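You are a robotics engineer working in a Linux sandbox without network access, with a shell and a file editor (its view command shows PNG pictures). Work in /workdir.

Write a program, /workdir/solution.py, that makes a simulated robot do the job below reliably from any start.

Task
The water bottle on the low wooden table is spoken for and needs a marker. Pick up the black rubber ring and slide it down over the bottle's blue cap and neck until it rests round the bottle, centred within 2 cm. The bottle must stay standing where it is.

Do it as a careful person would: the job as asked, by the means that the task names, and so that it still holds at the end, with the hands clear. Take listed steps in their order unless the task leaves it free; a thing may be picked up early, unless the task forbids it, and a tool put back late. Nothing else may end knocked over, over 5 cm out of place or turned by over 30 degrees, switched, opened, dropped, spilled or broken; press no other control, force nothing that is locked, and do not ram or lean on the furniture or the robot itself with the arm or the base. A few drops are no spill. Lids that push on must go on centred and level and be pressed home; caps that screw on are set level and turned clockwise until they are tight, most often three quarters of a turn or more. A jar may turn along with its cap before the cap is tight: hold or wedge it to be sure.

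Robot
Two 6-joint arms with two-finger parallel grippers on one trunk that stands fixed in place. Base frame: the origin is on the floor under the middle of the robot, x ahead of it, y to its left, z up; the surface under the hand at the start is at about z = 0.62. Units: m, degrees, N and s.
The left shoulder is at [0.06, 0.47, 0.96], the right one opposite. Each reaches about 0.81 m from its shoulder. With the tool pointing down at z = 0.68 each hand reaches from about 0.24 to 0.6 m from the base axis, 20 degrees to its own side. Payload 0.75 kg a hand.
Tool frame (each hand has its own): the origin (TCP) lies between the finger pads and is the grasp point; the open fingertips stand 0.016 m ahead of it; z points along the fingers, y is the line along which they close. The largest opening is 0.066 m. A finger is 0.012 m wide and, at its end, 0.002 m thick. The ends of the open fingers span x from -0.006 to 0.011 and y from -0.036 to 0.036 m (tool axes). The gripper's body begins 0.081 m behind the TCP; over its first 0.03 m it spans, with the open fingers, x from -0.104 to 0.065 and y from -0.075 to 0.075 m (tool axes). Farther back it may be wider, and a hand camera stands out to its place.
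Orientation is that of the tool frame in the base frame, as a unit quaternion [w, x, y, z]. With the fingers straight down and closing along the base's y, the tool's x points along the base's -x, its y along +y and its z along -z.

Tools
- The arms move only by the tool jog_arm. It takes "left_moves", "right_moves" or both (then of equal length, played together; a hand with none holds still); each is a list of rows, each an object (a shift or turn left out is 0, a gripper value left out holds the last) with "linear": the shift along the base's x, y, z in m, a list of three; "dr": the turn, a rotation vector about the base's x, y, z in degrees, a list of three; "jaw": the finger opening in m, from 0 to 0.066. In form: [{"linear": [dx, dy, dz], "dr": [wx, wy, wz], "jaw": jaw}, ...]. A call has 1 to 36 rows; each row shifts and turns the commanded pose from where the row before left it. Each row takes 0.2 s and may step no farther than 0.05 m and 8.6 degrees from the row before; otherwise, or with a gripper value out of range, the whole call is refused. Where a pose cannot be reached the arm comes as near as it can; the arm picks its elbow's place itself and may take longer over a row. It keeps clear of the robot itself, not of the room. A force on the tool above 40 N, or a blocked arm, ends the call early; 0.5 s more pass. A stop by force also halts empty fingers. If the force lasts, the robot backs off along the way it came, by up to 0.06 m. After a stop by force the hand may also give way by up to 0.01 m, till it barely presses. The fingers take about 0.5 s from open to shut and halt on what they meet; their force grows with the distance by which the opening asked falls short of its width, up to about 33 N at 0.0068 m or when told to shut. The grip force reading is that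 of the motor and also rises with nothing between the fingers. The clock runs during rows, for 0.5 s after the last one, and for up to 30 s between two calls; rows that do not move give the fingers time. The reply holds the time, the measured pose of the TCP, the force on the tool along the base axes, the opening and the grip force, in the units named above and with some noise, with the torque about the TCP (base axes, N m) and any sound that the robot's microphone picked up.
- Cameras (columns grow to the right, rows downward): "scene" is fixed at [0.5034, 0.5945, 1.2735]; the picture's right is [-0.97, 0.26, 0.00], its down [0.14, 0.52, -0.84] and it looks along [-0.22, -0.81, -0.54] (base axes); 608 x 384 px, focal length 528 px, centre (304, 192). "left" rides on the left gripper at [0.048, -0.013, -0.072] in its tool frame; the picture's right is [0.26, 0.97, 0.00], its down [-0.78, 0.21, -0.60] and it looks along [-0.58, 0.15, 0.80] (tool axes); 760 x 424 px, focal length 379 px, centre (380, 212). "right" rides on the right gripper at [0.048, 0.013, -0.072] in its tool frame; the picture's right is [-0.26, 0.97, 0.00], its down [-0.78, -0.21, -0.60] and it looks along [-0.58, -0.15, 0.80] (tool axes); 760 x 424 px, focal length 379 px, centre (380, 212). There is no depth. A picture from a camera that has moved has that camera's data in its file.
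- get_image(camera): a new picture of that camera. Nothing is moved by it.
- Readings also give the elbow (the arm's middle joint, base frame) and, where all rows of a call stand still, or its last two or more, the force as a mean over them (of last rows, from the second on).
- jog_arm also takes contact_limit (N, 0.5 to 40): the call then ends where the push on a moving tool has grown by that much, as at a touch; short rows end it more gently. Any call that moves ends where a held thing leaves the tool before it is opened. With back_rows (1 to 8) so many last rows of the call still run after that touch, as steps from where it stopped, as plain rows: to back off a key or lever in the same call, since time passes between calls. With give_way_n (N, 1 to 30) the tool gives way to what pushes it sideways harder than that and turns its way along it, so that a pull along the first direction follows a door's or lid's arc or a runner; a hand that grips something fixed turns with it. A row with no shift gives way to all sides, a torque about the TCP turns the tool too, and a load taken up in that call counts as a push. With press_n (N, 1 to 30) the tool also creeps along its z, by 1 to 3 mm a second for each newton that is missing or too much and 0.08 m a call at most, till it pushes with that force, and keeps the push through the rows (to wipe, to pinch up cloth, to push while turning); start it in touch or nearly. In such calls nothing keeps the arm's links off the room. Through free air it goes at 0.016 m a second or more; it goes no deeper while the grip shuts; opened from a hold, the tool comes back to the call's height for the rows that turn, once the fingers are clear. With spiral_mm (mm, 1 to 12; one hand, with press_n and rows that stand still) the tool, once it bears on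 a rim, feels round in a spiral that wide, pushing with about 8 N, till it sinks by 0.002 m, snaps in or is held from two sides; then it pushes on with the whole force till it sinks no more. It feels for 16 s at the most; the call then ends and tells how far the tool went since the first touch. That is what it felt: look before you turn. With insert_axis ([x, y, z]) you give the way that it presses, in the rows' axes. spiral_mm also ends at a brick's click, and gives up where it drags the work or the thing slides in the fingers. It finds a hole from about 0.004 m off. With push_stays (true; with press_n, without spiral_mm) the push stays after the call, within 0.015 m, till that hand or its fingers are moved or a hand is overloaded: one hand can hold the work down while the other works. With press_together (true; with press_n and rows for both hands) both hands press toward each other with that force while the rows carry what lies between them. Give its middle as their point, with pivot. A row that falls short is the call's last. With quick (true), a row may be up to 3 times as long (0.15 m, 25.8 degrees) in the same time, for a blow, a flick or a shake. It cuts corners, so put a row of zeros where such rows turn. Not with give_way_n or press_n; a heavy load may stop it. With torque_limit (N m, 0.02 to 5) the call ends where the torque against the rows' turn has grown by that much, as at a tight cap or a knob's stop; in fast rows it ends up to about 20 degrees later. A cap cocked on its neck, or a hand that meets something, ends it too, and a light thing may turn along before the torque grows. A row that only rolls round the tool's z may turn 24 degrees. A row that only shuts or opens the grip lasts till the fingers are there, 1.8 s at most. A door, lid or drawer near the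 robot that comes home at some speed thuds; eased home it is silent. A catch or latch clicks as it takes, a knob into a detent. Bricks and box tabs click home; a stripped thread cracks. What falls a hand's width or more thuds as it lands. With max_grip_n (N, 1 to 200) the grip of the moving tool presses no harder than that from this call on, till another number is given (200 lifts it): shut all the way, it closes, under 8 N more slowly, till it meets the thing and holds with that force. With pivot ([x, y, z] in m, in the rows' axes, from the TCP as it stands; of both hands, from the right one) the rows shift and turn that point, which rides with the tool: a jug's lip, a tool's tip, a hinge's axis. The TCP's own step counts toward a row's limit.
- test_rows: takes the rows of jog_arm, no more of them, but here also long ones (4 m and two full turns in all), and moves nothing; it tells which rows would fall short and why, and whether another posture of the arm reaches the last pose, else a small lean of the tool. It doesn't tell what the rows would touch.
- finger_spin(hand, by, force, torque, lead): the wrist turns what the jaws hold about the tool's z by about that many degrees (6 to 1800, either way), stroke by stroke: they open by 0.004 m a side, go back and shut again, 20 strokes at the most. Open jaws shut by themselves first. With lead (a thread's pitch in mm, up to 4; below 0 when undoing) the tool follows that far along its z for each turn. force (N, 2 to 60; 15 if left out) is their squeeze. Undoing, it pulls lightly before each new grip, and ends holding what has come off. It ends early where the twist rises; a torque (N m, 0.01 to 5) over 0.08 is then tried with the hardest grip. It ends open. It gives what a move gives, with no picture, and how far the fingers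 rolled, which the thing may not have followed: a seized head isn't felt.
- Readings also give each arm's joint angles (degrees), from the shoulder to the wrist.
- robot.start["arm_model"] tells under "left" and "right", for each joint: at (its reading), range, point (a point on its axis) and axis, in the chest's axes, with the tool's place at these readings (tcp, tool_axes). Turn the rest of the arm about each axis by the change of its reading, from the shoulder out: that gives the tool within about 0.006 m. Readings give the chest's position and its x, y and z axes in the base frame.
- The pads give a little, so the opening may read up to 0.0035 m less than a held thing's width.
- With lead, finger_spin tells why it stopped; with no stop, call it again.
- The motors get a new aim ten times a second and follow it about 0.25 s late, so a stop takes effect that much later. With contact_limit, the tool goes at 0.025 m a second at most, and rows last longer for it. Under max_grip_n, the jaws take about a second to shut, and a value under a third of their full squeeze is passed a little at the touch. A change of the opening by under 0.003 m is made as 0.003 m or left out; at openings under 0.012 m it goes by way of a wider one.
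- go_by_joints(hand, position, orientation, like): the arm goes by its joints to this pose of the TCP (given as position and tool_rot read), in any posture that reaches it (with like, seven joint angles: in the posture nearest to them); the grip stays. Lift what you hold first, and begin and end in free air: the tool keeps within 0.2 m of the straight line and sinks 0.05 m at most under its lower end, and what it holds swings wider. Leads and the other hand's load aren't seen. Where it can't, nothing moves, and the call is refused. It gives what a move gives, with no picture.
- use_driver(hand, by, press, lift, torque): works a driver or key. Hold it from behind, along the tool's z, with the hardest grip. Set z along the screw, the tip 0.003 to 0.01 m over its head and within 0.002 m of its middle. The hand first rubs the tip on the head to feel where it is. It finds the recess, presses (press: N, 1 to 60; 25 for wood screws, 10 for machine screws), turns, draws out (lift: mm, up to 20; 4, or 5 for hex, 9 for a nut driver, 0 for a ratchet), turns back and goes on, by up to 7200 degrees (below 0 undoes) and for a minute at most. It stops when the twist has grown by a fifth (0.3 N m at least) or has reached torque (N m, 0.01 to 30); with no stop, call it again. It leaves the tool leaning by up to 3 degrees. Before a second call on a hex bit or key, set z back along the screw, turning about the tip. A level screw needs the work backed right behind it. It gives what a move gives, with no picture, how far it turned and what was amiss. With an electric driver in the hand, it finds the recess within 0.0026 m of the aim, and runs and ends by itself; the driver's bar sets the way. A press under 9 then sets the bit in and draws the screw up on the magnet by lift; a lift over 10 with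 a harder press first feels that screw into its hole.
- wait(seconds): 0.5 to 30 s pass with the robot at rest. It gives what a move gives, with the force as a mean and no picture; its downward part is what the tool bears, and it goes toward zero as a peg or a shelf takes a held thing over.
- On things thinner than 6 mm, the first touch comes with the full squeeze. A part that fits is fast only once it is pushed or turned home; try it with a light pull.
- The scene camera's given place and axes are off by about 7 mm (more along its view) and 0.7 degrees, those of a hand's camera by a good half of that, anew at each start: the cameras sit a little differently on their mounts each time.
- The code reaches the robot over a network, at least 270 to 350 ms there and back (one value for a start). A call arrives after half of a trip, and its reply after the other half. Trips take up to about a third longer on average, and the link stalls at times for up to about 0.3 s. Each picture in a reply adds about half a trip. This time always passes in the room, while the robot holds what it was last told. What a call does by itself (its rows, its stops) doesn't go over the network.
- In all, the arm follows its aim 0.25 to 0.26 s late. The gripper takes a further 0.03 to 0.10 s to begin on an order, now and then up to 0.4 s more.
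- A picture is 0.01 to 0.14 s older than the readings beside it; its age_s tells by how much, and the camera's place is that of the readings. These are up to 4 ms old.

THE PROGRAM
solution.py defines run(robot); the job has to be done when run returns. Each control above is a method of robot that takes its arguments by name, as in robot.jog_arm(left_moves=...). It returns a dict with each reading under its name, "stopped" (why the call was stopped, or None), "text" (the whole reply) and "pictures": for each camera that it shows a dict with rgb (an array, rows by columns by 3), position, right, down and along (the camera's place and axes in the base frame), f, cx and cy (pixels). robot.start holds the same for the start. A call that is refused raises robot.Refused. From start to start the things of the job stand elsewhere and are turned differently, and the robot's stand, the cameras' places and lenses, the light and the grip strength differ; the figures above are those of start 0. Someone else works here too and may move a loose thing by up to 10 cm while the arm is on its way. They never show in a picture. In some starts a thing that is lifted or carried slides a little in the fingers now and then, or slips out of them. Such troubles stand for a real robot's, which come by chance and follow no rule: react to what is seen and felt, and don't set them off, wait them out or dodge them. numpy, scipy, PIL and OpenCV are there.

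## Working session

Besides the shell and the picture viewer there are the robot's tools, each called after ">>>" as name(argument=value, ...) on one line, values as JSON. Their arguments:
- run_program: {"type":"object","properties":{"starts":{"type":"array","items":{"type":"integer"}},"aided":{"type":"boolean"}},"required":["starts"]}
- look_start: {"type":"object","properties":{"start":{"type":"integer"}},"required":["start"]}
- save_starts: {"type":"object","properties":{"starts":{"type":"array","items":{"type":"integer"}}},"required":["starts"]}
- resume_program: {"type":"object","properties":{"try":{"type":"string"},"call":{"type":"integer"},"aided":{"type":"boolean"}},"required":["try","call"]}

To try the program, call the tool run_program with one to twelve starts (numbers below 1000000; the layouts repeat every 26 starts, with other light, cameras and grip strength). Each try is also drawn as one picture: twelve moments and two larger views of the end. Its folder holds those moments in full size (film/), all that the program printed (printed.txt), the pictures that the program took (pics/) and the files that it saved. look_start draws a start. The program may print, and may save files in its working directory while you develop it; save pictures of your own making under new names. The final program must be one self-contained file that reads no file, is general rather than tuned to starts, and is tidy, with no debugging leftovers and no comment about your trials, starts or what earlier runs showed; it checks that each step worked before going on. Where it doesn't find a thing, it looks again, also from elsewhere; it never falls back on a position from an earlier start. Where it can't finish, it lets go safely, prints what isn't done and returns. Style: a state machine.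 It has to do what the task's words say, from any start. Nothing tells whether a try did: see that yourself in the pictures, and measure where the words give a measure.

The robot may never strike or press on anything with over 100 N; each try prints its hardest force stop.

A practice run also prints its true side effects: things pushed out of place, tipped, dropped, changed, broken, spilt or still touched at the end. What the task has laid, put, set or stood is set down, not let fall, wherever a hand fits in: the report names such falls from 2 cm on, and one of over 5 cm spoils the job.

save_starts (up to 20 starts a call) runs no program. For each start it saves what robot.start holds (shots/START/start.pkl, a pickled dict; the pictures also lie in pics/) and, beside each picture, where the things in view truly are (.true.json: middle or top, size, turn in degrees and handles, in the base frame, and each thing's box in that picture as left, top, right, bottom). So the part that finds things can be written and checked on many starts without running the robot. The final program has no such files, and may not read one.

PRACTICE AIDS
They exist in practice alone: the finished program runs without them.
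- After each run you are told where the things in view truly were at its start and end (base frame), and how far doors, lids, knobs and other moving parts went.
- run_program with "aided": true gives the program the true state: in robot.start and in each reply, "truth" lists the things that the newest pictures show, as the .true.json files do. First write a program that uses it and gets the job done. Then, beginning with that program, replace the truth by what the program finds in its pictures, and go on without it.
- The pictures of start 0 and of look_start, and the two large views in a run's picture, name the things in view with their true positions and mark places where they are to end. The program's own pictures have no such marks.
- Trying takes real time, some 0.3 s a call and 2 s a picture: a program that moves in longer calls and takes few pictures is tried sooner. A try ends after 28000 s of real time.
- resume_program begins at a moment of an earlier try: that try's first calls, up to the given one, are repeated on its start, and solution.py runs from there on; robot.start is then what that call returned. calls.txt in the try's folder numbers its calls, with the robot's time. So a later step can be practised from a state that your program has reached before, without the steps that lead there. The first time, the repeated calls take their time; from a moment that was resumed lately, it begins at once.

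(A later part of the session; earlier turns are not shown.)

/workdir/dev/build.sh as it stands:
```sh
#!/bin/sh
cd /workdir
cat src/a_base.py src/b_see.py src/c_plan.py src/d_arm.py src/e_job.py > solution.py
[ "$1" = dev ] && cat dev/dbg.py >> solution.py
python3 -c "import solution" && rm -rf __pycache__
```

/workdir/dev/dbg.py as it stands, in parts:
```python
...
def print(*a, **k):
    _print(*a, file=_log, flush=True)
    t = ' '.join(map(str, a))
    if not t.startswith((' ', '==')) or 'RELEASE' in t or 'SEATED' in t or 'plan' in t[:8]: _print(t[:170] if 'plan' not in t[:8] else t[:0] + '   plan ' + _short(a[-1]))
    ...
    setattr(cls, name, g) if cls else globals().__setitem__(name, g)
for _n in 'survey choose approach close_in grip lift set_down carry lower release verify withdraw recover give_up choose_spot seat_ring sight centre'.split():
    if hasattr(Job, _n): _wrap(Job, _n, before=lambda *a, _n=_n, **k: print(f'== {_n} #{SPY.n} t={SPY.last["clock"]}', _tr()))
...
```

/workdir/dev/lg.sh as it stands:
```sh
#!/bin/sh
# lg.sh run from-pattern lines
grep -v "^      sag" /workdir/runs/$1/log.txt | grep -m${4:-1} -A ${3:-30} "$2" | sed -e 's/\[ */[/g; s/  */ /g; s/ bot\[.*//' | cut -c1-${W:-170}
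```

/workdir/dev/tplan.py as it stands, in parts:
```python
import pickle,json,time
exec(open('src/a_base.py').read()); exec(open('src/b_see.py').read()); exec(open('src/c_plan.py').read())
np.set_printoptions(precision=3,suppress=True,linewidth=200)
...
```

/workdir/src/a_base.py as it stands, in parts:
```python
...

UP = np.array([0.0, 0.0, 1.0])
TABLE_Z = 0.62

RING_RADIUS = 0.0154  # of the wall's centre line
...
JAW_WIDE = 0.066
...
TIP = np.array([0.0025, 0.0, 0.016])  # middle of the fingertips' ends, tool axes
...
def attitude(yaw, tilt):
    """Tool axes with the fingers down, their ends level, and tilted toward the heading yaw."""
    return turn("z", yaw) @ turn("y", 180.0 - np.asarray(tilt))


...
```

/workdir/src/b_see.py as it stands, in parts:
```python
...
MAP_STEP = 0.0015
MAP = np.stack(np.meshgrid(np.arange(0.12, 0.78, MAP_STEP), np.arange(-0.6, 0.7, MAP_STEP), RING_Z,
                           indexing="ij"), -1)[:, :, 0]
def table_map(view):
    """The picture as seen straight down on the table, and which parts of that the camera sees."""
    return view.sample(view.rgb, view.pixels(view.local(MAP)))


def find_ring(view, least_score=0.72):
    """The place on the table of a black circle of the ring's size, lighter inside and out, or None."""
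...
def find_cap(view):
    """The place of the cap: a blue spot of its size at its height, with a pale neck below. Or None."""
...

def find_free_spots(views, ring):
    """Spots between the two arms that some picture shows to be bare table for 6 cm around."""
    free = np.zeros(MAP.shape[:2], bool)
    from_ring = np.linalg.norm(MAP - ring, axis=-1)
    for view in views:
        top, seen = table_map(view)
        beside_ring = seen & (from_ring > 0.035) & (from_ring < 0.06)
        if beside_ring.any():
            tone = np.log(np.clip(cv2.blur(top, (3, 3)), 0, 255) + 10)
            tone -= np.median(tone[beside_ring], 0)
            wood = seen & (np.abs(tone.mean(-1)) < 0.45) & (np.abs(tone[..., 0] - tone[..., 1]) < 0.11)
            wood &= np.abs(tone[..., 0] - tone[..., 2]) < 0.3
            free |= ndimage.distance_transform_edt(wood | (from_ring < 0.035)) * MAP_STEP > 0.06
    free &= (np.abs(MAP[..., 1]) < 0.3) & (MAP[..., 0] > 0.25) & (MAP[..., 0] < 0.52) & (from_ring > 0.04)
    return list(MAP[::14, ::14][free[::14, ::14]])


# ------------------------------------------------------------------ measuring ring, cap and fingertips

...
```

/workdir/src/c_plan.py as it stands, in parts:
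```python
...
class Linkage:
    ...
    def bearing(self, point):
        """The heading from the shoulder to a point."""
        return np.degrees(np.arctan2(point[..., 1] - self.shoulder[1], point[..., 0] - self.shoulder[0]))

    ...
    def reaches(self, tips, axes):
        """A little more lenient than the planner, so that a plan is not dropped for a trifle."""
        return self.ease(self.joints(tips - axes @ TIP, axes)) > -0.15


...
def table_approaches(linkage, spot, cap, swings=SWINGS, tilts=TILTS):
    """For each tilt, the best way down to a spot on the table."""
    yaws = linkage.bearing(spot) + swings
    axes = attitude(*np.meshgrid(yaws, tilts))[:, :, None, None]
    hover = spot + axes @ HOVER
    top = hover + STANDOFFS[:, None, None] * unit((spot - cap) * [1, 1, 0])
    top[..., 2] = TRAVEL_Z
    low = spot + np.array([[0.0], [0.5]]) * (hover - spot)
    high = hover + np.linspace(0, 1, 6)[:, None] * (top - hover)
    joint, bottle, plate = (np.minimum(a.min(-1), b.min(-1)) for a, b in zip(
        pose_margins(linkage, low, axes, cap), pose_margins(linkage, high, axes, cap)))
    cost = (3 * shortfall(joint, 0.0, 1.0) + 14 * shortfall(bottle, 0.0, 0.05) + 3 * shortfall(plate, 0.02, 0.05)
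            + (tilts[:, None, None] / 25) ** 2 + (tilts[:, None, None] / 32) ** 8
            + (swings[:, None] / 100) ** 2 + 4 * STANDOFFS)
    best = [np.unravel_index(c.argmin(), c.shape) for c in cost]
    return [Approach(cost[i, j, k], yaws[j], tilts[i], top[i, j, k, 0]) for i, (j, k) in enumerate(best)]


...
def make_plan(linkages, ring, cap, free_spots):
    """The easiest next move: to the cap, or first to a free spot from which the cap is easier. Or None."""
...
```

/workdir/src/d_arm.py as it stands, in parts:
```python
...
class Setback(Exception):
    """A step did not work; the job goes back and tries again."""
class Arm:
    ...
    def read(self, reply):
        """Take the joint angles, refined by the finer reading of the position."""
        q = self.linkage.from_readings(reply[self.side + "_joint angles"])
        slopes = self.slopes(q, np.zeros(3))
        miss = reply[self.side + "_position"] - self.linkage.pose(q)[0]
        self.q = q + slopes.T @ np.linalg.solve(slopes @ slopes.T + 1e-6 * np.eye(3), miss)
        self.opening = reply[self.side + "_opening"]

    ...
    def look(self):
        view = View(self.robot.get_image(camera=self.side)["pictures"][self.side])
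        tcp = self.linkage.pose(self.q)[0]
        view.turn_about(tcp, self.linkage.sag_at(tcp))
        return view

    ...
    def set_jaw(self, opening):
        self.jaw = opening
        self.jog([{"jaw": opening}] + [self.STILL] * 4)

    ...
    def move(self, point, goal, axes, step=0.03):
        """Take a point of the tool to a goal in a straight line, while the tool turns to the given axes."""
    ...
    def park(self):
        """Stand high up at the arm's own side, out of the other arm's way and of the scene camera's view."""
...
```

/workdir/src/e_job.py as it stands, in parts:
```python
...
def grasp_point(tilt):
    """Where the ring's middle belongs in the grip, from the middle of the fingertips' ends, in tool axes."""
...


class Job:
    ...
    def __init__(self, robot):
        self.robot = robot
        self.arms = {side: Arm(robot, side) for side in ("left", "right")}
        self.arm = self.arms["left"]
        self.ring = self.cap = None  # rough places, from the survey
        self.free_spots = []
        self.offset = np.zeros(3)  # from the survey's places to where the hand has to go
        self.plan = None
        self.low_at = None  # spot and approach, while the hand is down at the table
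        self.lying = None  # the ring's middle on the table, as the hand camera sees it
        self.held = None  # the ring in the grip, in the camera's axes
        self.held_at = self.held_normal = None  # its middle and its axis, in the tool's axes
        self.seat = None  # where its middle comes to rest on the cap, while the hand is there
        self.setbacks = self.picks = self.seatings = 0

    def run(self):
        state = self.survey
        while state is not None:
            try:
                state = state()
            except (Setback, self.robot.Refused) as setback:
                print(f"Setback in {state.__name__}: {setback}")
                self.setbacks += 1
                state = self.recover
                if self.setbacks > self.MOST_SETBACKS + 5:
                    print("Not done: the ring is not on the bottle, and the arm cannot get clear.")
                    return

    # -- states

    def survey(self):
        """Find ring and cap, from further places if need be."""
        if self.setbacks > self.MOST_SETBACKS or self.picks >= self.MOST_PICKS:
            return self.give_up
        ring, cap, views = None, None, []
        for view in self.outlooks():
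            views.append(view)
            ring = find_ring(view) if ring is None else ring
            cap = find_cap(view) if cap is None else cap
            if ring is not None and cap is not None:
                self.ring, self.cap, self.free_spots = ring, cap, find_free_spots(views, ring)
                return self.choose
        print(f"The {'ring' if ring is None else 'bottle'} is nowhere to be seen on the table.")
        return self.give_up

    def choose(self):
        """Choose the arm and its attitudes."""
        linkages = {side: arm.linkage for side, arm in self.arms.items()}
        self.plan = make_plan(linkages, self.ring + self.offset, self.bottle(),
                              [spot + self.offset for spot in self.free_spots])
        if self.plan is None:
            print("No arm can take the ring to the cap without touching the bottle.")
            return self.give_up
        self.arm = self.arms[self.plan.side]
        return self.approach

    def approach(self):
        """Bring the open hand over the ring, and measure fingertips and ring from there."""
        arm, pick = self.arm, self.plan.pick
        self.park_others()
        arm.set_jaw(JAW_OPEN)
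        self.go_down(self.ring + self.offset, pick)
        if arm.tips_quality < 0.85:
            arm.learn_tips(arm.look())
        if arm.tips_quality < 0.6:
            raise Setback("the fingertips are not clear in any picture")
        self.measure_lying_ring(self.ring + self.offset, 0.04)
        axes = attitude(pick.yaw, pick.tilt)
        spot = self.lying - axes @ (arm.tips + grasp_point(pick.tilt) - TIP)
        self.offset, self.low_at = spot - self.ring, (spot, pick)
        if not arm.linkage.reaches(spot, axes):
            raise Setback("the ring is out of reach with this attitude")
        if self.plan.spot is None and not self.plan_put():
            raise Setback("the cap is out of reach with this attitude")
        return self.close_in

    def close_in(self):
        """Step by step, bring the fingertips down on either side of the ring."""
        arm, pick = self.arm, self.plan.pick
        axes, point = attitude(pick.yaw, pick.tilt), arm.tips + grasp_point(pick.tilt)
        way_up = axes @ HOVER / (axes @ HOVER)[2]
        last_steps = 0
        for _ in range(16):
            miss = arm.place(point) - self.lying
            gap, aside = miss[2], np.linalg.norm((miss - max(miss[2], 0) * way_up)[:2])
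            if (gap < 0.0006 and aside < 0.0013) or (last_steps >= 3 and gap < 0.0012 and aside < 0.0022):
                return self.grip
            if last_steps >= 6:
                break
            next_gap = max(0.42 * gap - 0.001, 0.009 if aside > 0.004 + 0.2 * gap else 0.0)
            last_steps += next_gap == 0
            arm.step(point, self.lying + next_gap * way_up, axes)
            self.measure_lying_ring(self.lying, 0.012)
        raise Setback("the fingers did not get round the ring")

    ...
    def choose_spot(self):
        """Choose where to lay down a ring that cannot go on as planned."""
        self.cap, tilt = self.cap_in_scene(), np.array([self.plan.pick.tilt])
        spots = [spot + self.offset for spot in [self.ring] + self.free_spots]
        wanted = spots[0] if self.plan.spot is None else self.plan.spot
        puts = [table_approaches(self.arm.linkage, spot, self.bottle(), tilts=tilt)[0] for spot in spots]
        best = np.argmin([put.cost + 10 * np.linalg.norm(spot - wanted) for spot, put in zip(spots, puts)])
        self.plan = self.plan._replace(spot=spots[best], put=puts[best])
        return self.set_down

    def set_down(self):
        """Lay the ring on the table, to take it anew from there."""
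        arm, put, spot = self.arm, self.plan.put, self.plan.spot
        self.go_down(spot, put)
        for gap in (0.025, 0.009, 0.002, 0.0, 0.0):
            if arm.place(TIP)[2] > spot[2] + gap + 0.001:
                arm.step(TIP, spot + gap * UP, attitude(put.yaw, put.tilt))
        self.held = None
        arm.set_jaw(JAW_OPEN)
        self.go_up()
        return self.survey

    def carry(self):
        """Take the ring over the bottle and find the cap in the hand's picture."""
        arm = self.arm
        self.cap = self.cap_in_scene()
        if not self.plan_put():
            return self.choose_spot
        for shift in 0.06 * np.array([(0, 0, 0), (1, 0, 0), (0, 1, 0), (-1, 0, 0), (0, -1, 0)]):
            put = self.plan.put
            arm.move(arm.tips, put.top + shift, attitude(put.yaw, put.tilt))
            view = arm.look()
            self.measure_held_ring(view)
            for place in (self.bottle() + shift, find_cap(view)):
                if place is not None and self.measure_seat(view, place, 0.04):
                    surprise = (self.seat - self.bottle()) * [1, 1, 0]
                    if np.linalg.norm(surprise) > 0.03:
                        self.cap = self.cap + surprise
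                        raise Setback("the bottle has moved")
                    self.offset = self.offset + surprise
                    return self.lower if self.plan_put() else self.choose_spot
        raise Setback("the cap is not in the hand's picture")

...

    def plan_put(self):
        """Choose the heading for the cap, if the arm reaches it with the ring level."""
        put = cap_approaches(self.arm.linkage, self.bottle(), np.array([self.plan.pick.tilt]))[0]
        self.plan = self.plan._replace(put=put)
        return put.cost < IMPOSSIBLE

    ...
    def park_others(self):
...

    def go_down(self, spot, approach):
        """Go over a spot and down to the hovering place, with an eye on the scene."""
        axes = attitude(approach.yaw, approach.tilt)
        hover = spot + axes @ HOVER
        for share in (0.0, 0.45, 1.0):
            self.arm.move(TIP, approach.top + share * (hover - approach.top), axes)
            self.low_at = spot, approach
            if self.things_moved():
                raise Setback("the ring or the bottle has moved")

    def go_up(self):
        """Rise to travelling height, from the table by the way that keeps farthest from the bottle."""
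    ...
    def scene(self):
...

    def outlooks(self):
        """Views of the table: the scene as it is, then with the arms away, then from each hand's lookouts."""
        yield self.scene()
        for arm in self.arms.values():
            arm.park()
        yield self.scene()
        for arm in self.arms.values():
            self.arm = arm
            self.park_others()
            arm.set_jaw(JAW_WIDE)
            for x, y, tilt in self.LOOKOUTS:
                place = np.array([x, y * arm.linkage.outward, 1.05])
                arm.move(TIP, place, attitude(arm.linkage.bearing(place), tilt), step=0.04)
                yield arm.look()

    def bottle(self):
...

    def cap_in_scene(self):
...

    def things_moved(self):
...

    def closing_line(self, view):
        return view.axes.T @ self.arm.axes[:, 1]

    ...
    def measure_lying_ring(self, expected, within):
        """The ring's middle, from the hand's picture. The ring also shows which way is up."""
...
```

```bash
cd /workdir; rm -rf dev/src_ctx5; cp -r src dev/src_ctx5; grep -h "   offset" runs/02[789]*/log.txt runs/030*/log.txt | tr -s ' ' | head -40; for r in 030_start10 030_start16; do echo $r; W=190 sh dev/lg.sh $r "== sight" 70 | grep -v "ring #" | cut -c1-150; done
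```

```text
 offset [ 7.58 0.32 -1.59]
 offset [ -7.47 -19.97 0.96]
 offset [20. 3.18 -2.63]
 offset [-12.26 2.63 -7.16]
 offset [-4.27 11.1 -6.5 ]
 offset [-4.29 5.69 -1.62]
 offset [-5.03 10.79 -5.9 ]
 offset [-5.69 10.31 -5.68]
 offset [-4.9 5.12 -1.12]
 offset [-5.23 8.69 -6.06]
 offset [-5.54 8.48 -6.09]
 offset [18.96 5.34 -2.38]
 offset [18.03 4.71 -2.8 ]
 offset [17.07 4.84 -2.61]
 offset [16.19 3.71 -2.72]
 offset [16.89 3.8 -2.72]
 offset [17.91 3.77 -2.74]
 offset [18.72 3.73 -2.76]
 offset [17.85 4.43 -2.91]
 offset [17.85 5.39 -2.71]
 offset [17.5 2.72 -3.01]
 offset [ 1.86 7.23 -3.12]
 offset [ 4.89 9.17 -1.7 ]
 offset [9.02 5.16 0.47]
 offset [ 0.5 5.91 -1.09]
 offset [18.92 5.8 -2.36]
 offset [ 1.77 7.01 -3.29]
 offset [ 7.14 -1.74 -0.83]
 offset [ 8.35 -0.41 -1.01]
 offset [13.83 4.91 -4.61]
 offset [-12.93 -0.29 -6.14]
 offset [-2.93 3.99 -0.98]
 offset [ 1.81 7.86 -3.72]
 offset [18.9 5.1 -2.25]
 offset [ -5.64 -14.48 -1.66]
 offset [-0.97 21.24 -3.86]
 offset [-0.78 3.15 -1.77]
 offset [ 2.19 24.27 -5.95]
 offset [14.08 4.95 -4.54]
 offset [ 8.38 -3.51 -1.3 ]
030_start10
== sight #72 t=120.8 ring[0.503, 0.053, 0.871] t0
 mv #73 l n7 to [476.97 77.64 859.93] err [2.03 -0.98 0.23] dq [0.1 0.41 -0.78 -0.13 0.36 0.49] load [-0.4 -0.99 0.19 1.29 -0.49 -1.21] F [17.4, -18.8
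 CAP #74 [-10.12 -13.32 126.29] base [489.1 56.98 847.35] n [-0. -0.] sh -0.153 q 0.42 ring[0.476, 0.085, 0.861] t0
 mv #75 l n6 to [497.06 54.19 859.92] err [-1.62 1.47 -0.5 ] dq [-0.02 -0.38 0.77 0.06 -0.23 0.17] load [-0.36 -0.61 -0.58 1.24 -0.25 -1.31] F [-20.3,
 CAP #76 [1.96 -29.11 102.9 ] base [490.49 57.92 846.58] n [0. -0.] sh -0.155 q 0.62 ring[0.496, 0.061, 0.861] t0
 sighted [490.45 57.89 850.9 ]
== centre #76 t=127.4 ring[0.496, 0.061, 0.861] t0
 mv #77 l n1 to [499.9 54.89 860.32] err [0.42 -0.42 0.38] dq [0.06 -0.01 -0.03 -0.2 -0.15 0. ] load [-0.42 -0.6 -0.55 1.44 -0.1 -1.31] F [-19.0, 18.6
 mv #78 l n1 to [500.28 54.7 857.63] err [0.44 -1.37 2.36] dq [-0.06 -0.17 -0.04 0. -0.24 -0.2 ] load [-0.36 -0.43 -0.54 1.43 0.14 -1.11] F [-4.2, 3.0
 mv #80 l n1 to [500.22 55.57 854.21] err [0.7 -0.2 0.17] dq [0.04 0.09 -0.19 -0.01 0.02 0.1 ] load [-0.41 -0.51 -0.36 1.44 0.11 -1.21] F [2.6, -2.5, 
 mv #82 l n1 to [498.52 57.27 851.98] err [-1.12 0.93 -1.15] dq [-0.01 -0. 0.15 -0. 0.22 -0.1 ] load [-0.41 -0.51 -0.51 1.44 -0.11 -1.11] F [12.0, -10
 mv #84 l n1 to [498.93 56.96 853.39] err [-0.41 0.1 0.28] dq [-0.02 -0.02 -0.05 0. 0.18 0.1 ] load [-0.39 -0.49 -0.47 1.44 -0.29 -1.21] F [-12.6, 12.
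 mv #86 l n1 to [500.05 56.04 856.1 ] err [0.38 -0.41 1.8 ] dq [-0.01 0.01 -0.37 0. 0.34 -0. ] load [-0.4 -0.53 -0.1 1.44 -0.63 -1.21] F [-6.0, 6.0, -
 mv #88 l n1 to [500.17 55.72 850.4 ] err [0.75 -0.93 0.22] dq [-0. -0.18 0.43 -0. -0.87 0. ] load [-0.39 -0.34 -0.53 1.44 0.24 -1.21] F [-0.3, 1.4, 3
 mv #90 l n1 to [500.6 55.22 857.93] err [-0.83 0.72 -3.41] dq [-0.03 0.28 0.06 0.09 0.13 -0.1 ] load [-0.36 -0.62 -0.58 1.35 0.11 -1.11] F [21.2, -20
== sight #90 t=143.1 ring[0.5, 0.062, 0.858] t0
 mv #91 l n6 to [474.66 77.35 861.43] err [0.46 -0.82 1.14] dq [-0.03 0.18 -0.58 -0.03 0.54 -0.03] load [-0.32 -0.8 -0.01 1.35 -0.44 -1.03] F [18.2, -
 CAP #92 [-8.91 -13.3 128.58] base [489.24 56.83 847.09] n [-0. -0.] sh -0.163 q 0.45 ring[0.474, 0.084, 0.862] t0
 mv #93 l n6 to [496.89 54.09 858.74] err [-1.95 1.55 -1.76] dq [0.01 -0.56 1.39 -0.08 -0.95 0.04] load [-0.32 -0.24 -1.4 1.43 0.51 -1.22] F [-18.7, 2
 mv #94 l n2 to [498.63 52.77 860.52] err [-0.14 0.14 0.04] dq [0.01 0.16 -0.36 -0.08 0.49 0.24] load [-0.33 -0.4 -1.04 1.43 0.02 -1.42] F [-21.1, 18.
 CAP #95 [2.92 -30.66 101.75] base [490.77 58.18 846.38] n [0. -0.] sh -0.161 q 0.62 ring[0.498, 0.059, 0.861] t0
 sighted [490.65 58.08 850.73]
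== centre #95 t=150.1 ring[0.498, 0.059, 0.861] t0
 mv #96 l n1 to [501.07 54.74 860.13] err [0.94 -0.32 0.32] dq [0.05 -0.01 0.01 -0.03 -0.28 -0.1 ] load [-0.38 -0.39 -1.05 1.45 0.3 -1.32] F [5.2, -5.
 mv #97 l n1 to [499.25 57.05 853.07] err [-0.91 0.68 -2.03] dq [-0.02 0.27 -0.22 0.01 0.52 -0.2 ] load [-0.36 -0.66 -0.83 1.44 -0.21 -1.12] F [-17.6,
 mv #99 l n1 to [500.32 55.98 853.79] err [0.46 -0.8 0.02] dq [-0.02 -0. 0.06 0. -0.35 0. ] load [-0.36 -0.66 -0.88 1.44 0.13 -1.12] F [-6.4, 7.5, -3.
 mv #101 l n1 to [500.42 56.58 852.88] err [0.31 -0.06 -0.11] dq [0.02 -0.02 0.08 0.01 -0.18 0. ] load [-0.38 -0.64 -0.96 1.43 0.32 -1.12] F [14.4, -1
 mv #103 l n1 to [499.69 56.8 851.38] err [-0.22 0.19 -1.02] dq [0. 0.03 0.13 -0.01 -0.11 -0.1 ] load [-0.38 -0.68 -1.09 1.44 0.42 -1.02] F [16.1, -14
 mv #105 l n1 to [499.37 57.12 851.28] err [-0.14 0.14 1.3 ] dq [-0. -0.14 0.01 -0. 0.11 -0. ] load [-0.38 -0.53 -1.1 1.44 0.31 -1.02] F [-2.5, 2.4, 3
 mv #106 l n1 to [498.5 58.19 849.97] err [-0.66 0.86 0.01] dq [0.01 -0.09 0.12 0. 0.2 0. ] load [-0.39 -0.45 -1.22 1.44 0.11 -1.02] F [-19.3, 18.3, -
 mv #108 l n1 to [500.34 56.16 857.3 ] err [0.53 -0.75 -3.76] dq [-0.02 0.69 -0.62 -0. 0.27 -0. ] load [-0.37 -1.14 -0.6 1.44 -0.16 -1.02] F [-2.7, 2.
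== sight #108 t=165.6 ring[0.5, 0.063, 0.858] t0
 mv #109 l n6 to [476.65 75.62 866.72] err [2.2 -2.32 6.68] dq [0.05 -0.23 -0.81 -0.24 0.35 0.71] load [-0.4 -0.91 0.2 1.65 -0.51 -1.66] F [18.3, -17.
 mv #110 l n2 to [473.09 78.41 858.71] err [-1.3 0.37 -1.32] dq [-0.07 -0.29 0.85 0.08 -0.82 -0.19] load [-0.33 -0.62 -0.65 1.57 0.31 -1.47] F [1.7, -
 CAP #111 [-9.87 -9.62 128.48] base [489.05 56.48 847.09] n [-0. -0.] sh -0.171 q 0.49 ring[0.472, 0.085, 0.859] t0
 mv #112 l n6 to [498.78 55.01 860.57] err [-0.48 2.82 0.08] dq [0.07 -0.17 0.21 0.3 0.49 -0.65] load [-0.37 -0.45 -0.86 1.29 -0.18 -0.88] F [-19.0, 1
 CAP #113 [0.87 -30.22 102.85] base [490.72 58.03 846.69] n [0. -0.] sh -0.179 q 0.62 ring[0.498, 0.062, 0.861] t1
 sighted [490.67 57.99 851. ]
== centre #113 t=172.5 ring[0.498, 0.062, 0.861] t1
 mv #114 l n1 to [499.65 55.55 856.87] err [-0. -0.78 1.54] dq [-0.05 -0.19 0.11 0. -0.22 0.2 ] load [-0.32 -0.26 -0.97 1.29 0.04 -1.08] F [-10.1, 9.5
 mv #116 l n1 to [499.71 56.15 853.75] err [0.16 -0.16 -0.03] dq [0.03 -0.01 0.04 -0.08 -0.13 0. ] load [-0.35 -0.25 -1.04 1.37 0.17 -1.08] F [-10.3, 
 mv #118 l n1 to [500.2 57.42 853.75] err [0.48 0.6 0.53] dq [0.05 -0. -0.11 0.07 0.18 0.2 ] load [-0.4 -0.24 -0.93 1.3 -0.01 -1.28] F [-5.6, 5.3, -3.
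 mv #120 l n1 to [499.49 56.21 853.66] err [-0.38 -0.64 -0.28] dq [-0.07 0.04 -0.01 0.02 -0.05 -0.2 ] load [-0.33 -0.28 -0.89 1.28 0.04 -1.08] F [-3.5
 mv #122 l n1 to [499.9 56.61 853.66] err [0.17 0.13 0.03] dq [0.02 0. -0.01 -0.01 -0. 0.1 ] load [-0.35 -0.28 -0.88 1.3 0.04 -1.18] F [1.7, -3.3, 0.2
 mv #124 l n1 to [500.52 55.98 852.16] err [1. -1. 2.21] dq [0. -0.17 -0.02 0. -0.31 0. ] load [-0.35 -0.11 -0.86 1.29 0.36 -1.18] F [5.9, -4.2, 6.6] 
 mv #125 l n1 to [500.12 56.48 849.56] err [-0.16 0.26 -0.41] dq [0.01 -0.2 0.5 0. -0.5 0. ] load [-0.37 0.09 -1.36 1.29 0.86 -1.18] F [7.0, -5.9, 5.8
 mv #127 l n1 to [498.32 56.48 853.04] err [-2.88 1.17 -8.04] dq [-0.04 0.85 -0.31 -0.31 0.9 0. ] load [-0.33 -0.76 -1.05 1.6 -0.04 -1.18] F [2.3, -4.
== sight #127 t=187.8 ring[0.497, 0.063, 0.854] t2
030_start16
== sight #73 t=117.4 ring[0.462, 0.077, 0.871] t0
 mv #74 l n7 to [440.4 110.58 860.82] err [2.07 -1.92 1.51] dq [0.01 0.41 -1.04 -0.01 0.66 0.46] load [-0.35 -0.41 -0.27 1.2 -0.34 -0.81] F [15.5, -15
 mv #75 l n2 to [438.91 112.07 858.71] err [0.58 -0.44 -0.59] dq [0.01 0.22 -0.26 -0.01 0.12 0.46] load [-0.35 -0.63 -0.01 1.2 -0.45 -1.28] F [16.9, -
 CAP #76 [-2.92 -6.92 123.6 ] base [456.04 98. 850.74] n [-0. 0.] sh 0.351 q 0.42 ring[0.433, 0.107, 0.86] t0
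 mv #77 l n6 to [461.25 90.14 859.81] err [-2.06 2.27 -0.33] dq [-0.02 -0.66 1.26 0.13 -0.7 -0.38] load [-0.34 0.03 -1.27 1.01 0.25 -0.9 ] F [-15.2, 1
 mv #78 l n2 to [463.46 87.62 860.52] err [0.13 -0.22 0.38] dq [-0.05 -0.11 0.14 0.15 -0.24 -0.38] load [-0.3 0.14 -1.42 0.99 0.49 -0.53] F [-16.3, 14
 CAP #79 [7.63 -28.15 99.06] base [457.28 97.82 850.36] n [-0. 0.] sh 0.339 q 0.59 ring[0.457, 0.083, 0.862] t0
 sighted [457.14 97.84 854.7 ]
== centre #79 t=126.6 ring[0.457, 0.083, 0.862] t0
 mv #80 l n1 to [463.78 90.22 860.3 ] err [-0.14 -0.48 1.64] dq [-0.04 0.03 -0.41 -0.02 0.53 0.2 ] load [-0.26 0.11 -1. 1.01 -0.04 -0.73] F [-3.3, 2.7
 mv #81 l n1 to [465.02 91.28 854.1 ] err [1.39 -0.56 -1. ] dq [0.05 0.17 -0.05 0.02 -0.4 0. ] load [-0.31 -0.06 -0.95 0.99 0.36 -0.73] F [-2.3, 1.4, 
 mv #83 l n1 to [464.28 91.82 853.89] err [0.22 -0.05 0.94] dq [0.01 -0.01 -0.18 -0. 0.22 0. ] load [-0.3 -0.05 -0.77 0.99 0.14 -0.73] F [5.6, -5.7, 1
 mv #85 l n1 to [463.56 92.24 851.79] err [-0.12 0.25 -1.5 ] dq [0.01 0.03 0.26 -0.01 -0.33 0. ] load [-0.31 -0.08 -1.03 1. 0.48 -0.73] F [11.3, -9.3,
 mv #87 l n1 to [463.35 92.14 851.38] err [0.03 -0.31 1.4 ] dq [-0.02 -0.14 -0.01 -0.01 0.01 -0.1 ] load [-0.29 0.06 -1.02 1.01 0.46 -0.63] F [-7.2, 6
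 mv #88 l n1 to [463.24 92.25 850.89] err [0.07 -0.06 0.91] dq [0. -0.1 0.02 0. -0. 0. ] load [-0.29 0.17 -1.04 1.01 0.47 -0.63] F [2.8, -2.1, 5.3] e1
 mv #89 l n1 to [463.02 92.37 849.77] err [-0.08 -0.01 -0.2 ] dq [-0.01 0.03 -0.01 -0. 0.02 0. ] load [-0.29 0.14 -1.03 1.01 0.44 -0.63] F [-1.7, 1.8,
 mv #91 l n1 to [462.81 92.55 853.28] err [-1.54 1.44 -7.84] dq [0.03 0.84 -0.09 -0.09 0.38 0.1 ] load [-0.31 -0.7 -0.94 1.1 0.06 -0.73] F [0.6, -0.3,
== sight #91 t=140.6 ring[0.457, 0.088, 0.855] t1
 mv #92 l n6 to [439.52 110.52 865.79] err [1.44 -1.27 5.79] dq [0.03 -0.4 -0.42 -0.08 0.27 0.15] load [-0.32 -0.3 -0.52 1.1 -0.21 -0.85] F [17.3, -14
 mv #93 l n2 to [439.04 110.94 863.21] err [0.92 -0.85 3.21] dq [-0. -0.4 0.13 0. -0.4 0.15] load [-0.32 0.1 -0.64 1.01 0.19 -0.85] F [3.4, -2.2, 5.3]
 mv #94 l n2 to [436.17 113.79 857.97] err [-1.68 1.74 -2. ] dq [0. 0.1 0.15 0.04 0.42 0.15] load [-0.33 0.01 -0.8 0.98 -0.23 -0.85] F [-14.3, 12.8, -
 CAP #95 [-3.88 -3.28 125.19] base [456.36 97.6 851.13] n [-0. 0.] sh 0.337 q 0.48 ring[0.431, 0.109, 0.859] t2
 mv #96 l n6 to [464.2 86.66 858.68] err [0.45 -0.7 -1.62] dq [-0.02 0.3 -0.21 0. -0.05 0.11] load [-0.28 -0.29 -0.58 0.99 -0.17 -0.75] F [-16.2, 15.4
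 CAP #97 [7.78 -27.11 97.43] base [457.17 97.97 850.44] n [0. -0.] sh 0.337 q 0.57 ring[0.458, 0.082, 0.86] t1
 sighted [457.07 97.92 854.83]
== centre #97 t=148.8 ring[0.458, 0.082, 0.86] t1
 mv #98 l n1 to [464.37 88.89 856.47] err [0.36 -1.51 0.78] dq [-0.09 -0.02 -0.08 -0.01 -0.25 -0.1 ] load [-0.2 -0.27 -0.5 1. 0.08 -0.65] F [10.4, -10
 mv #99 l n1 to [464.58 92.49 853.67] err [0.7 1.21 -0.25] dq [0.14 -0.03 0.1 -0. -0.05 0.2 ] load [-0.34 -0.24 -0.61 1. 0.13 -0.85] F [-4.0, 3.2, 2.4
 mv #101 l n1 to [463.16 91.79 853.36] err [-0.65 -0.52 0.15] dq [-0.09 -0.01 -0.01 0.01 0.06 -0.2 ] load [-0.25 -0.23 -0.59 0.99 0.07 -0.65] F [5.7, 
 mv #103 l n1 to [463.12 92.33 853.26] err [-0.44 0.09 -0.12] dq [-0.03 0.02 -0.04 0.01 0.16 0. ] load [-0.22 -0.25 -0.55 0.98 -0.09 -0.65] F [-5.8, 2
 mv #105 l n1 to [463.32 92.63 853.26] err [-0.3 0.28 -0.4 ] dq [0.01 -0. 0.08 -0.02 0.01 0. ] load [-0.23 -0.25 -0.63 1. -0.09 -0.65] F [-8.9, 7.9, -
 mv #107 l n1 to [463.32 92.63 853.26] err [-0.29 0.35 -0.44] dq [0.01 -0.01 0.09 0. 0. 0. ] load [-0.23 -0.25 -0.72 1. -0.09 -0.65] F [-8.6, 7.1, -2.
 mv #109 l n1 to [464.3 91.67 853.67] err [0.61 -0.55 -0.04] dq [0. -0.01 0.06 -0. -0.32 0.1 ] load [-0.22 -0.25 -0.78 1. 0.23 -0.75] F [-0.5, -0.2, -
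 mv #111 l n1 to [463.88 91.98 853.27] err [-0.02 -0.27 0.33] dq [-0.02 -0.02 -0.03 -0. 0.01 -0.1 ] load [-0.22 -0.23 -0.75 1. 0.23 -0.65] F [10.9, -1
 mv #113 l n1 to [463.14 92.72 852.05] err [-0.29 0.32 2.03] dq [0. -0.3 0.14 0. 0.06 0. ] load [-0.22 0.07 -0.89 1. 0.17 -0.65] F [-5.1, 4.8, 4.2] e1
 mv #114 l n1 to [463.13 92.42 850.86] err [0.25 -0.53 0.85] dq [-0.02 -0.08 -0. -0.01 -0.12 0. ] load [-0.2 0.14 -0.88 1. 0.29 -0.65] F [-0.5, -1.4, 
 mv #115 l n1 to [463.22 92.23 849.56] err [0.2 -0.29 -0.45] dq [-0.01 0.06 -0. -0. -0.12 0. ] load [-0.19 0.09 -0.88 1.01 0.41 -0.65] F [-0.5, -0.3, 
 mv #117 l n1 to [463.06 92.71 853.56] err [-1.56 1.76 -7.63] dq [0.02 0.76 0.01 0.01 0.33 0.1 ] load [-0.22 -0.67 -0.89 1. 0.08 -0.75] F [4.1, -4.0, 
== sight #117 t=169.5 ring[0.457, 0.088, 0.855] t2
 mv #118 l n5 to [440.77 110.17 864.38] err [2.37 -1.23 4.32] dq [0.11 -0.23 -0.4 -0.08 -0.03 0.1 ] load [-0.32 -0.44 -0.5 0.99 0.11 -0.81] F [17.4, -
 mv #119 l n2 to [437.38 111.59 861.27] err [-0.93 0.08 1.23] dq [-0.06 -0.31 0.3 -0. -0.14 0.1 ] load [-0.26 -0.13 -0.8 0.91 0.22 -0.81] F [3.7, -3.9
 CAP #120 [-2.41 -6.89 125.47] base [456.41 97.81 851.3 ] n [-0. -0.] sh 0.341 q 0.47 ring[0.432, 0.107, 0.863] t2
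 mv #121 l n6 to [462.36 88.4 859.56] err [-1.52 1.14 -0.94] dq [-0.02 -0.08 0.29 -0.01 0.16 0.03] load [-0.24 -0.05 -1.09 0.9 0.05 -0.71] F [-18.3, 1
 CAP #122 [7.01 -26.32 99.82] base [457.24 98.08 851.07] n [-0. -0.] sh 0.334 q 0.55 ring[0.457, 0.084, 0.861] t2
 sighted [457.17 98.06 855.39]
== centre #122 t=176.0 ring[0.457, 0.084, 0.861] t2
 mv #123 l n1 to [463.88 89.89 859.85] err [0.29 -0.81 1.07] dq [-0.04 -0.02 -0.17 0.01 0.03 0. ] load [-0.2 -0.03 -0.93 0.9 0.03 -0.71] F [-5.4, 4.8,
 mv #124 l n1 to [464.53 91.23 857.05] err [0.99 -0.39 2.15] dq [0.04 -0.17 -0.09 0.01 -0.08 -0.1 ] load [-0.23 0.13 -0.84 0.88 0.11 -0.61] F [-0.9, -
 mv #126 l n1 to [462.83 92.52 853.93] err [-0.94 0.4 -0.2 ] dq [-0.03 -0.11 0.22 -0.01 0. 0. ] load [-0.21 0.24 -1.06 0.89 0.11 -0.61] F [3.1, -3.2, 
 mv #128 l n1 to [463.05 92.31 854.23] err [-0.26 0.02 -0.24] dq [-0.02 0.01 0.02 -0. 0.02 0. ] load [-0.21 0.23 -1.09 0.89 0.09 -0.61] F [-10.3, 10.0
```

```bash
cd /workdir; python3 - <<'E'
p='src/e_job.py'; s=open(p).read()
def rep(a,b,n=1):
    global s
    assert s.count(a)==n,(a,s.count(a)); s=s.replace(a,b)
rep('''        self.ring = self.cap = None  # rough places, from the survey
        self.free_spots = []
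        self.offset = np.zeros(3)  # from the survey's places to where the hand has to go
''','''        self.ring_in_scene = self.cap_in_scene = None  # as the scene camera last saw them
        self.offset = np.zeros(3)  # from the scene camera's places to where the hand has to go
        self.ring = self.cap = None  # where the hand has to go for them
        self.free_spots = []
''')
a=s.index('    def survey(self):'); b=s.index('    def approach(self):')
s=s[:a]+'''    def survey(self):
        """Find ring and cap with the scene camera, with the arms out of its way if need be."""
        if self.setbacks > self.MOST_SETBACKS or self.picks >= self.MOST_PICKS:
            return self.give_up
        view = self.scene()
        if find_ring(view) is None or find_cap(view) is None:
            for arm in self.arms.values():
                arm.park()
            view = self.scene()
        ring, cap = self.ring_in_scene, self.cap_in_scene = find_ring(view), find_cap(view)
        self.ring = None if ring is None else ring + self.offset
        self.cap = None if cap is None else cap + self.offset * LEVEL
        if ring is None or cap is None:
            return self.search
        self.free_spots = [spot + self.offset for spot in find_free_spots(view, ring)]
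        return self.choose

    def search(self):
        """Look for what the scene camera does not see, from each hand's lookouts."""
        for arm in self.arms.values():
            self.arm = arm
            self.park_others()
            arm.set_jaw(JAW_WIDE)
            for x, y, tilt in self.LOOKOUTS:
                place = np.array([x, y * arm.linkage.outward, 1.05])
                arm.move(TIP, place, attitude(arm.linkage.bearing(place), tilt), step=0.04)
                view = arm.look()
                self.ring = find_ring(view) if self.ring is None else self.ring
                self.cap = find_cap(view) if self.cap is None else self.cap
                if self.ring is not None and self.cap is not None:
                    self.free_spots = find_free_spots(view, self.ring)
                    return self.choose
        print(f"The {'ring' if self.ring is None else 'bottle'} is nowhere to be seen on the table.")
        return self.give_up

    def choose(self):
        """Choose the arm and its attitudes."""
        linkages = {side: arm.linkage for side, arm in self.arms.items()}
        self.plan = make_plan(linkages, self.ring, self.cap, self.free_spots)
        if self.plan is None:
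            print("No arm can take the ring to the cap without touching the bottle.")
            return self.give_up
        self.arm = self.arms[self.plan.side]
        return self.approach

'''+s[b:]
rep('''        self.go_down(self.ring + self.offset, pick)
''','''        self.go_down(self.ring, pick)
''')
rep('''        self.measure_lying_ring(self.ring + self.offset, 0.04)
        axes = attitude(pick.yaw, pick.tilt)
        spot = self.lying - axes @ (arm.tips + grasp_point(pick.tilt) - TIP)
        self.offset, self.low_at = spot - self.ring, (spot, pick)
        if not arm.linkage.reaches(spot, axes):
            raise Setback("the ring is out of reach with this attitude")
        if self.plan.spot is None and not self.plan_put():
            raise Setback("the cap is out of reach with this attitude")
        return self.close_in
''','''        self.measure_lying_ring(self.ring, 0.15)
        axes = attitude(pick.yaw, pick.tilt)
        surprise = self.lying - axes @ (arm.tips + grasp_point(pick.tilt) - TIP) - self.ring
        self.ring, elsewhere = self.ring + surprise, np.linalg.norm(surprise) > 0.035
        if self.ring_in_scene is not None and not elsewhere:
            self.offset, self.cap = self.offset + surprise, self.cap + surprise * LEVEL
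            self.free_spots = [spot + surprise for spot in self.free_spots]
        if elsewhere or not arm.linkage.reaches(self.ring, axes) or not (self.plan.spot is not None or self.plan_put()):
            self.note("the plan does not suit the ring's place")
            self.go_up()
            return self.choose if self.setbacks <= self.MOST_SETBACKS else self.give_up
        self.low_at = self.ring, pick
        return self.close_in
''')
rep('''                print(f"Setback in {state.__name__}: {setback}")
                self.setbacks += 1
''','''                self.note(setback)
''')
rep('''    # -- states
''','''    def note(self, setback):
        print(f"Setback: {setback}.")
        self.setbacks += 1

    # -- states
''')
rep('''        self.cap, tilt = self.cap_in_scene(), np.array([self.plan.pick.tilt])
        spots = [spot + self.offset for spot in [self.ring] + self.free_spots]
''','''        self.watch_scene()
        spots, tilt = [self.ring] + self.free_spots, np.array([self.plan.pick.tilt])
''')
rep('''        self.cap = self.cap_in_scene()
        if not self.plan_put():''','''        self.watch_scene()
        if not self.plan_put():''')
rep('''                    surprise = (self.seat - self.bottle()) * [1, 1, 0]
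                    if np.linalg.norm(surprise) > 0.03:
                        self.cap = self.cap + surprise
                        raise Setback("the bottle has moved")
                    self.offset = self.offset + surprise
''','''                    surprise = (self.seat - self.cap) * LEVEL
                    self.cap = self.cap + surprise
                    if np.linalg.norm(surprise) > 0.035:
                        raise Setback("the bottle is not where it was")
''')
rep('''            if self.things_moved():''','''            if self.watch_scene():''')
rep('''            self.cap = self.cap_in_scene()
            top''','''            self.watch_scene()
            top''')
a=s.index('    def outlooks(self):'); b=s.index('    def closing_line(self, view):')
s=s[:a]+'''    def watch_scene(self):
        """Whether the scene camera shows that ring or bottle has moved. The bottle's new place is noted."""
        def moved(now, before):
            return now is not None and before is not None and np.linalg.norm(now - before) > 0.015

        view = self.scene()
        cap = find_cap(view)
        if moved(cap, self.cap_in_scene):
            self.cap_in_scene, self.cap = cap, cap + self.offset * LEVEL
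            return True
        return self.held is None and moved(find_ring(view), self.ring_in_scene)

'''+s[b:]
s=s.replace('self.bottle()','self.cap')
open(p,'w').write(s)

p='src/a_base.py'; s=open(p).read()
rep('''UP = np.array([0.0, 0.0, 1.0])
''','''UP = np.array([0.0, 0.0, 1.0])
LEVEL = np.array([1.0, 1.0, 0.0])
''')
open(p,'w').write(s)
p='src/c_plan.py'; s=open(p).read()
rep('* [1, 1, 0])','* LEVEL)')
open(p,'w').write(s)
p='src/b_see.py'; s=open(p).read()
a=s.index('def find_free_spots'); b=s.index('# ------------------------------------------------------------------ measuring')
s=s[:a]+'''def find_free_spots(view, ring):
    """Spots between the two arms that the picture shows to be bare table for 6 cm around."""
    top, seen = table_map(view)
    from_ring = np.linalg.norm(MAP - ring, axis=-1)
    beside_ring = seen & (from_ring > 0.035) & (from_ring < 0.06)
    if not beside_ring.any():
        return []
    tone = np.log(np.clip(cv2.blur(top, (3, 3)), 0, 255) + 10)
    tone -= np.median(tone[beside_ring], 0)
    wood = seen & (np.abs(tone.mean(-1)) < 0.45) & (np.abs(tone[..., 0] - tone[..., 1]) < 0.11)
    wood &= np.abs(tone[..., 0] - tone[..., 2]) < 0.3
    free = ndimage.distance_transform_edt(wood | (from_ring < 0.035)) * MAP_STEP > 0.06
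    free &= (np.abs(MAP[..., 1]) < 0.3) & (MAP[..., 0] > 0.25) & (MAP[..., 0] < 0.52) & (from_ring > 0.04)
    return list(MAP[::14, ::14][free[::14, ::14]])


'''+s[b:]
open(p,'w').write(s)
E
grep -n "find_free_spots\|bottle()\|cap_in_scene\|things_moved" src/*.py dev/tplan.py dev/tlook.py; cat dev/tplan.py
```

```text
src/b_see.py:106:def find_free_spots(view, ring):
src/e_job.py:24:        self.ring_in_scene = self.cap_in_scene = None  # as the scene camera last saw them
src/e_job.py:63:        ring, cap = self.ring_in_scene, self.cap_in_scene = find_ring(view), find_cap(view)
src/e_job.py:68:        self.free_spots = [spot + self.offset for spot in find_free_spots(view, ring)]
src/e_job.py:84:                    self.free_spots = find_free_spots(view, self.ring)
src/e_job.py:380:        if moved(cap, self.cap_in_scene):
src/e_job.py:381:            self.cap_in_scene, self.cap = cap, cap + self.offset * LEVEL
dev/tplan.py:9:    spots=find_free_spots([View(st['pictures']['scene'])],r)
import pickle,json,time
exec(open('src/a_base.py').read()); exec(open('src/b_see.py').read()); exec(open('src/c_plan.py').read())
np.set_printoptions(precision=3,suppress=True,linewidth=200)
for s in range(26):
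    st=pickle.load(open(f'shots/{s}/start.pkl','rb'))
    th={t['name']:np.array(t['centre']) for t in json.load(open(f'shots/{s}/pics/000_scene.true.json'))['things']}
    r,b=th['rubber sealing ring'],th['water bottle']; b[2]=CAP_Z
    L={k:Linkage(st,k) for k in ('left','right')}
    spots=find_free_spots([View(st['pictures']['scene'])],r)
    t=time.time(); p=make_plan(L,r,b,spots); t=time.time()-t
    if p is None: print(s,None); continue
    l=L[p.side]; ax=attitude(p.pick.yaw,p.pick.tilt); hov=r+ax@HOVER
    m=pose_margins(l,np.array([r,hov]+[hov+f*(p.pick.top-hov) for f in (.25,.5,.75,1)]),ax,b)
    print(f'{s:2d} {t:.1f}s cost {p.cost:.1f} {p.side:5s} pick c{p.pick.cost:.1f} swing {p.pick.yaw-l.bearing(r):.0f} tilt {p.pick.tilt} off {np.linalg.norm((p.pick.top-hov)[:2]):.2f} ease {m[0].min():.2f} clr',(m[1]*1000).round(),f'plate {m[2].min():.2f} put c{p.put.cost:.1f} swing {p.put.yaw-l.bearing(b if p.spot is None else p.spot):.0f}',p.spot,r[:2],b[:2])
```

```bash
cd /workdir; python3 - <<'E'
p='src/e_job.py'; s=open(p).read()
def rep(a,b,n=1):
    global s
    assert s.count(a)==n,(a,s.count(a)); s=s.replace(a,b)
a=s.index('        self.ring, elsewhere ='); b=s.index('    def close_in(self):')
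s=s[:a]+'''        self.ring = self.ring + surprise
        if np.linalg.norm(surprise) < 0.035:
            if self.ring_in_scene is not None:
                self.correct_places(surprise)
            if arm.linkage.reaches(self.ring, axes) and (self.plan.spot is not None or self.plan_put()):
                self.low_at = self.ring, pick
                return self.close_in
        self.note("the plan does not suit the place where the ring truly lies")
        self.go_up()
        return self.choose

'''+s[b:]
rep('''        if self.setbacks > self.MOST_SETBACKS or self.picks >= self.MOST_PICKS:
            return self.give_up
        view = self.scene()
''','''        view = self.scene()
''')
rep('''        """Choose the arm and its attitudes."""
''','''        """Choose the arm and its attitudes."""
        if self.setbacks > self.MOST_SETBACKS or self.picks >= self.MOST_PICKS:
            return self.give_up
''')
rep('''        arm, put, spot = self.arm, self.plan.put, self.plan.spot
''','''        arm, put, spot = self.arm, self.plan.put, np.append(self.plan.spot[:2], self.ring[2])
''')
rep('''    def plan_put(self):''','''    def correct_places(self, error):
        """The error of the ring's place in the scene is that of all places there."""
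        self.offset, self.cap = self.offset + error, self.cap + error * LEVEL
        self.free_spots = [spot + error for spot in self.free_spots]
        if self.plan.spot is not None:
            self.plan = self.plan._replace(spot=self.plan.spot + error)

    def plan_put(self):''')
open(p,'w').write(s)
E
sed -i "s/find_free_spots(\[View(st\['pictures'\]\['scene'\])\],r)/find_free_spots(View(st['pictures']['scene']),r)/" dev/tplan.py
sed -i "s/'survey choose /'survey search choose /" dev/dbg.py
sh dev/build.sh dev; rm -f log.txt; python3 dev/tplan.py | cut -c1-200
```

```text
 0 0.3s cost 6.2 left  pick c1.1 swing 30 tilt 22.5 off 0.00 ease 1.23 clr [ 65. 105. 112. 134. 146. 163.] plate 0.04 put c5.2 swing 0 None [0.362 0.   ] [0.513 0.015]
 1 0.2s cost 6.8 left  pick c2.5 swing 0 tilt 25.0 off 0.00 ease 0.32 clr [ 90. 100. 111. 119. 138. 161.] plate 0.06 put c4.3 swing 0 None [ 0.355 -0.058] [0.524 0.057]
 2 0.1s cost 6.7 left  pick c3.7 swing 120 tilt -30.0 off 0.00 ease 0.74 clr [ 56.  73.  74.  82.  89. 111.] plate 0.11 put c3.0 swing 150 None [0.339 0.007] [ 0.361 -0.1  ]
 3 0.4s cost 9.9 right pick c4.5 swing 75 tilt 20.0 off 0.00 ease 0.45 clr [319. 341. 346. 355. 363. 377.] plate 0.02 put c0.8 swing 30 [0.33  0.009 0.622] [ 0.256 -0.238] [0.446 0.127]
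 4 0.1s cost 3.0 left  pick c3.0 swing 15 tilt -17.5 off 0.00 ease 0.67 clr [31. 37. 42. 51. 59. 88.] plate 0.09 put c0.0 swing 0 None [0.312 0.096] [0.281 0.175]
 5 0.4s cost 5.4 right pick c0.0 swing 0 tilt 2.5 off 0.00 ease 2.13 clr [137. 158. 165. 179. 203. 237.] plate 0.12 put c0.2 swing 30 [ 0.309 -0.012  0.622] [ 0.381 -0.137] [0.462 0.117]
 6 0.1s cost 12.3 left  pick c12.3 swing 45 tilt -5.0 off 0.00 ease 0.07 clr [11.  9. 18. 24. 41. 75.] plate 0.20 put c0.0 swing 0 None [0.474 0.153] [0.397 0.176]
 7 0.1s cost 2.7 left  pick c1.1 swing 0 tilt 15.0 off 0.00 ease 0.60 clr [ 43.  55.  65.  72. 101. 142.] plate 0.13 put c1.6 swing 0 None [0.418 0.02 ] [0.319 0.191]
 8 0.5s cost 6.2 right pick c0.9 swing 45 tilt 20.0 off 0.00 ease 1.18 clr [235. 275. 283. 295. 314. 341.] plate 0.09 put c1.5 swing 0 [0.33  0.051 0.622] [ 0.347 -0.076] [0.273 0.249]
 9 0.1s cost 0.8 left  pick c0.4 swing 0 tilt 7.5 off 0.00 ease 0.66 clr [ 81.  66.  76.  88. 107. 140.] plate 0.07 put c0.4 swing 0 None [0.35  0.002] [0.4   0.184]
10 0.4s cost 6.8 right pick c0.1 swing 0 tilt 7.5 off 0.00 ease 1.73 clr [ 71.  96. 103. 124. 157. 178.] plate 0.17 put c0.1 swing 0 [ 0.351 -0.012  0.622] [ 0.446 -0.115] [0.498 0.064]
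11 0.1s cost 0.5 left  pick c0.1 swing 0 tilt 7.5 off 0.00 ease 0.89 clr [289. 289. 297. 304. 317. 334.] plate 0.07 put c0.4 swing 0 None [0.346 0.005] [0.42 0.41]
12 0.1s cost 2.0 left  pick c2.0 swing 30 tilt -2.5 off 0.00 ease 0.91 clr [36. 32. 39. 45. 68. 96.] plate 0.14 put c0.0 swing 0 None [0.4   0.089] [0.324 0.18 ]
13 0.1s cost 0.1 right pick c0.0 swing 0 tilt 2.5 off 0.00 ease 1.65 clr [ 92.  96. 105. 116. 139. 163.] plate 0.19 put c0.0 swing 0 None [ 0.466 -0.159] [ 0.332 -0.001]
14 0.1s cost 2.1 left  pick c1.0 swing -30 tilt 12.5 off 0.00 ease 0.56 clr [116. 100. 110. 119. 140. 168.] plate 0.05 put c1.1 swing 0 None [ 0.307 -0.035] [0.496 0.101]
15 0.5s cost 7.9 right pick c2.6 swing 0 tilt 25.0 off 0.00 ease 0.31 clr [271. 297. 300. 309. 317. 332.] plate 0.16 put c1.2 swing 30 [0.33  0.03  0.622] [ 0.495 -0.051] [0.393 0.293]
16 0.4s cost 5.3 right pick c0.1 swing 0 tilt 7.5 off 0.00 ease 1.12 clr [153. 176. 183. 197. 222. 244.] plate 0.13 put c0.2 swing 30 [0.309 0.009 0.622] [ 0.408 -0.172] [0.457 0.088]
17 0.5s cost 8.2 right pick c0.0 swing 0 tilt 2.5 off 0.00 ease 2.23 clr [ 81. 104. 111. 129. 160. 199.] plate 0.14 put c0.0 swing 0 [ 0.351 -0.033  0.622] [ 0.402 -0.145] [0.505 0.045]
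18 0.1s cost 1.6 left  pick c0.5 swing 0 tilt 12.5 off 0.00 ease 0.69 clr [129. 130. 141. 148. 170. 194.] plate 0.10 put c1.1 swing 0 None [0.384 0.006] [0.557 0.182]
19 0.4s cost 9.5 right pick c2.2 swing 15 tilt 25.0 off 0.00 ease 0.43 clr [ 81. 110. 115. 123. 135. 153.] plate 0.14 put c7.4 swing 0 None [ 0.439 -0.006] [0.343 0.124]
20 0.1s cost 1.5 left  pick c0.6 swing -60 tilt 10.0 off 0.00 ease 1.82 clr [122. 102. 112. 121. 137. 165.] plate 0.04 put c0.8 swing 0 None [0.288 0.015] [0.499 0.095]
21 0.1s cost 6.9 right pick c5.9 swing 120 tilt -25.0 off 0.00 ease 0.62 clr [30. 47. 50. 60. 67. 93.] plate 0.04 put c1.1 swing 90 None [ 0.387 -0.031] [ 0.448 -0.099]
22 0.1s cost 6.3 left  pick c3.1 swing -120 tilt -22.5 off 0.00 ease 1.38 clr [ 50.  60.  64.  74.  80. 104.] plate 0.03 put c3.2 swing 150 None [0.38  0.047] [0.474 0.005]
23 0.1s cost 0.0 left  pick c0.0 swing 0 tilt -2.5 off 0.00 ease 1.37 clr [150. 162. 171. 180. 191. 213.] plate 0.11 put c0.0 swing 0 None [0.365 0.075] [0.303 0.319]
24 0.5s cost 5.6 right pick c0.5 swing -30 tilt 15.0 off 0.00 ease 1.02 clr [345. 365. 372. 380. 388. 401.] plate 0.06 put c0.7 swing 30 [0.309 0.009 0.622] [ 0.36  -0.075] [0.411 0.364]
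25 0.6s cost 9.7 right pick c3.1 swing 0 tilt 25.0 off 0.00 ease 0.19 clr [274. 275. 281. 289. 301. 322.] plate 0.20 put c1.6 swing 30 [ 0.33  -0.012  0.622] [ 0.569 -0.138] [0.301 0.151]
```

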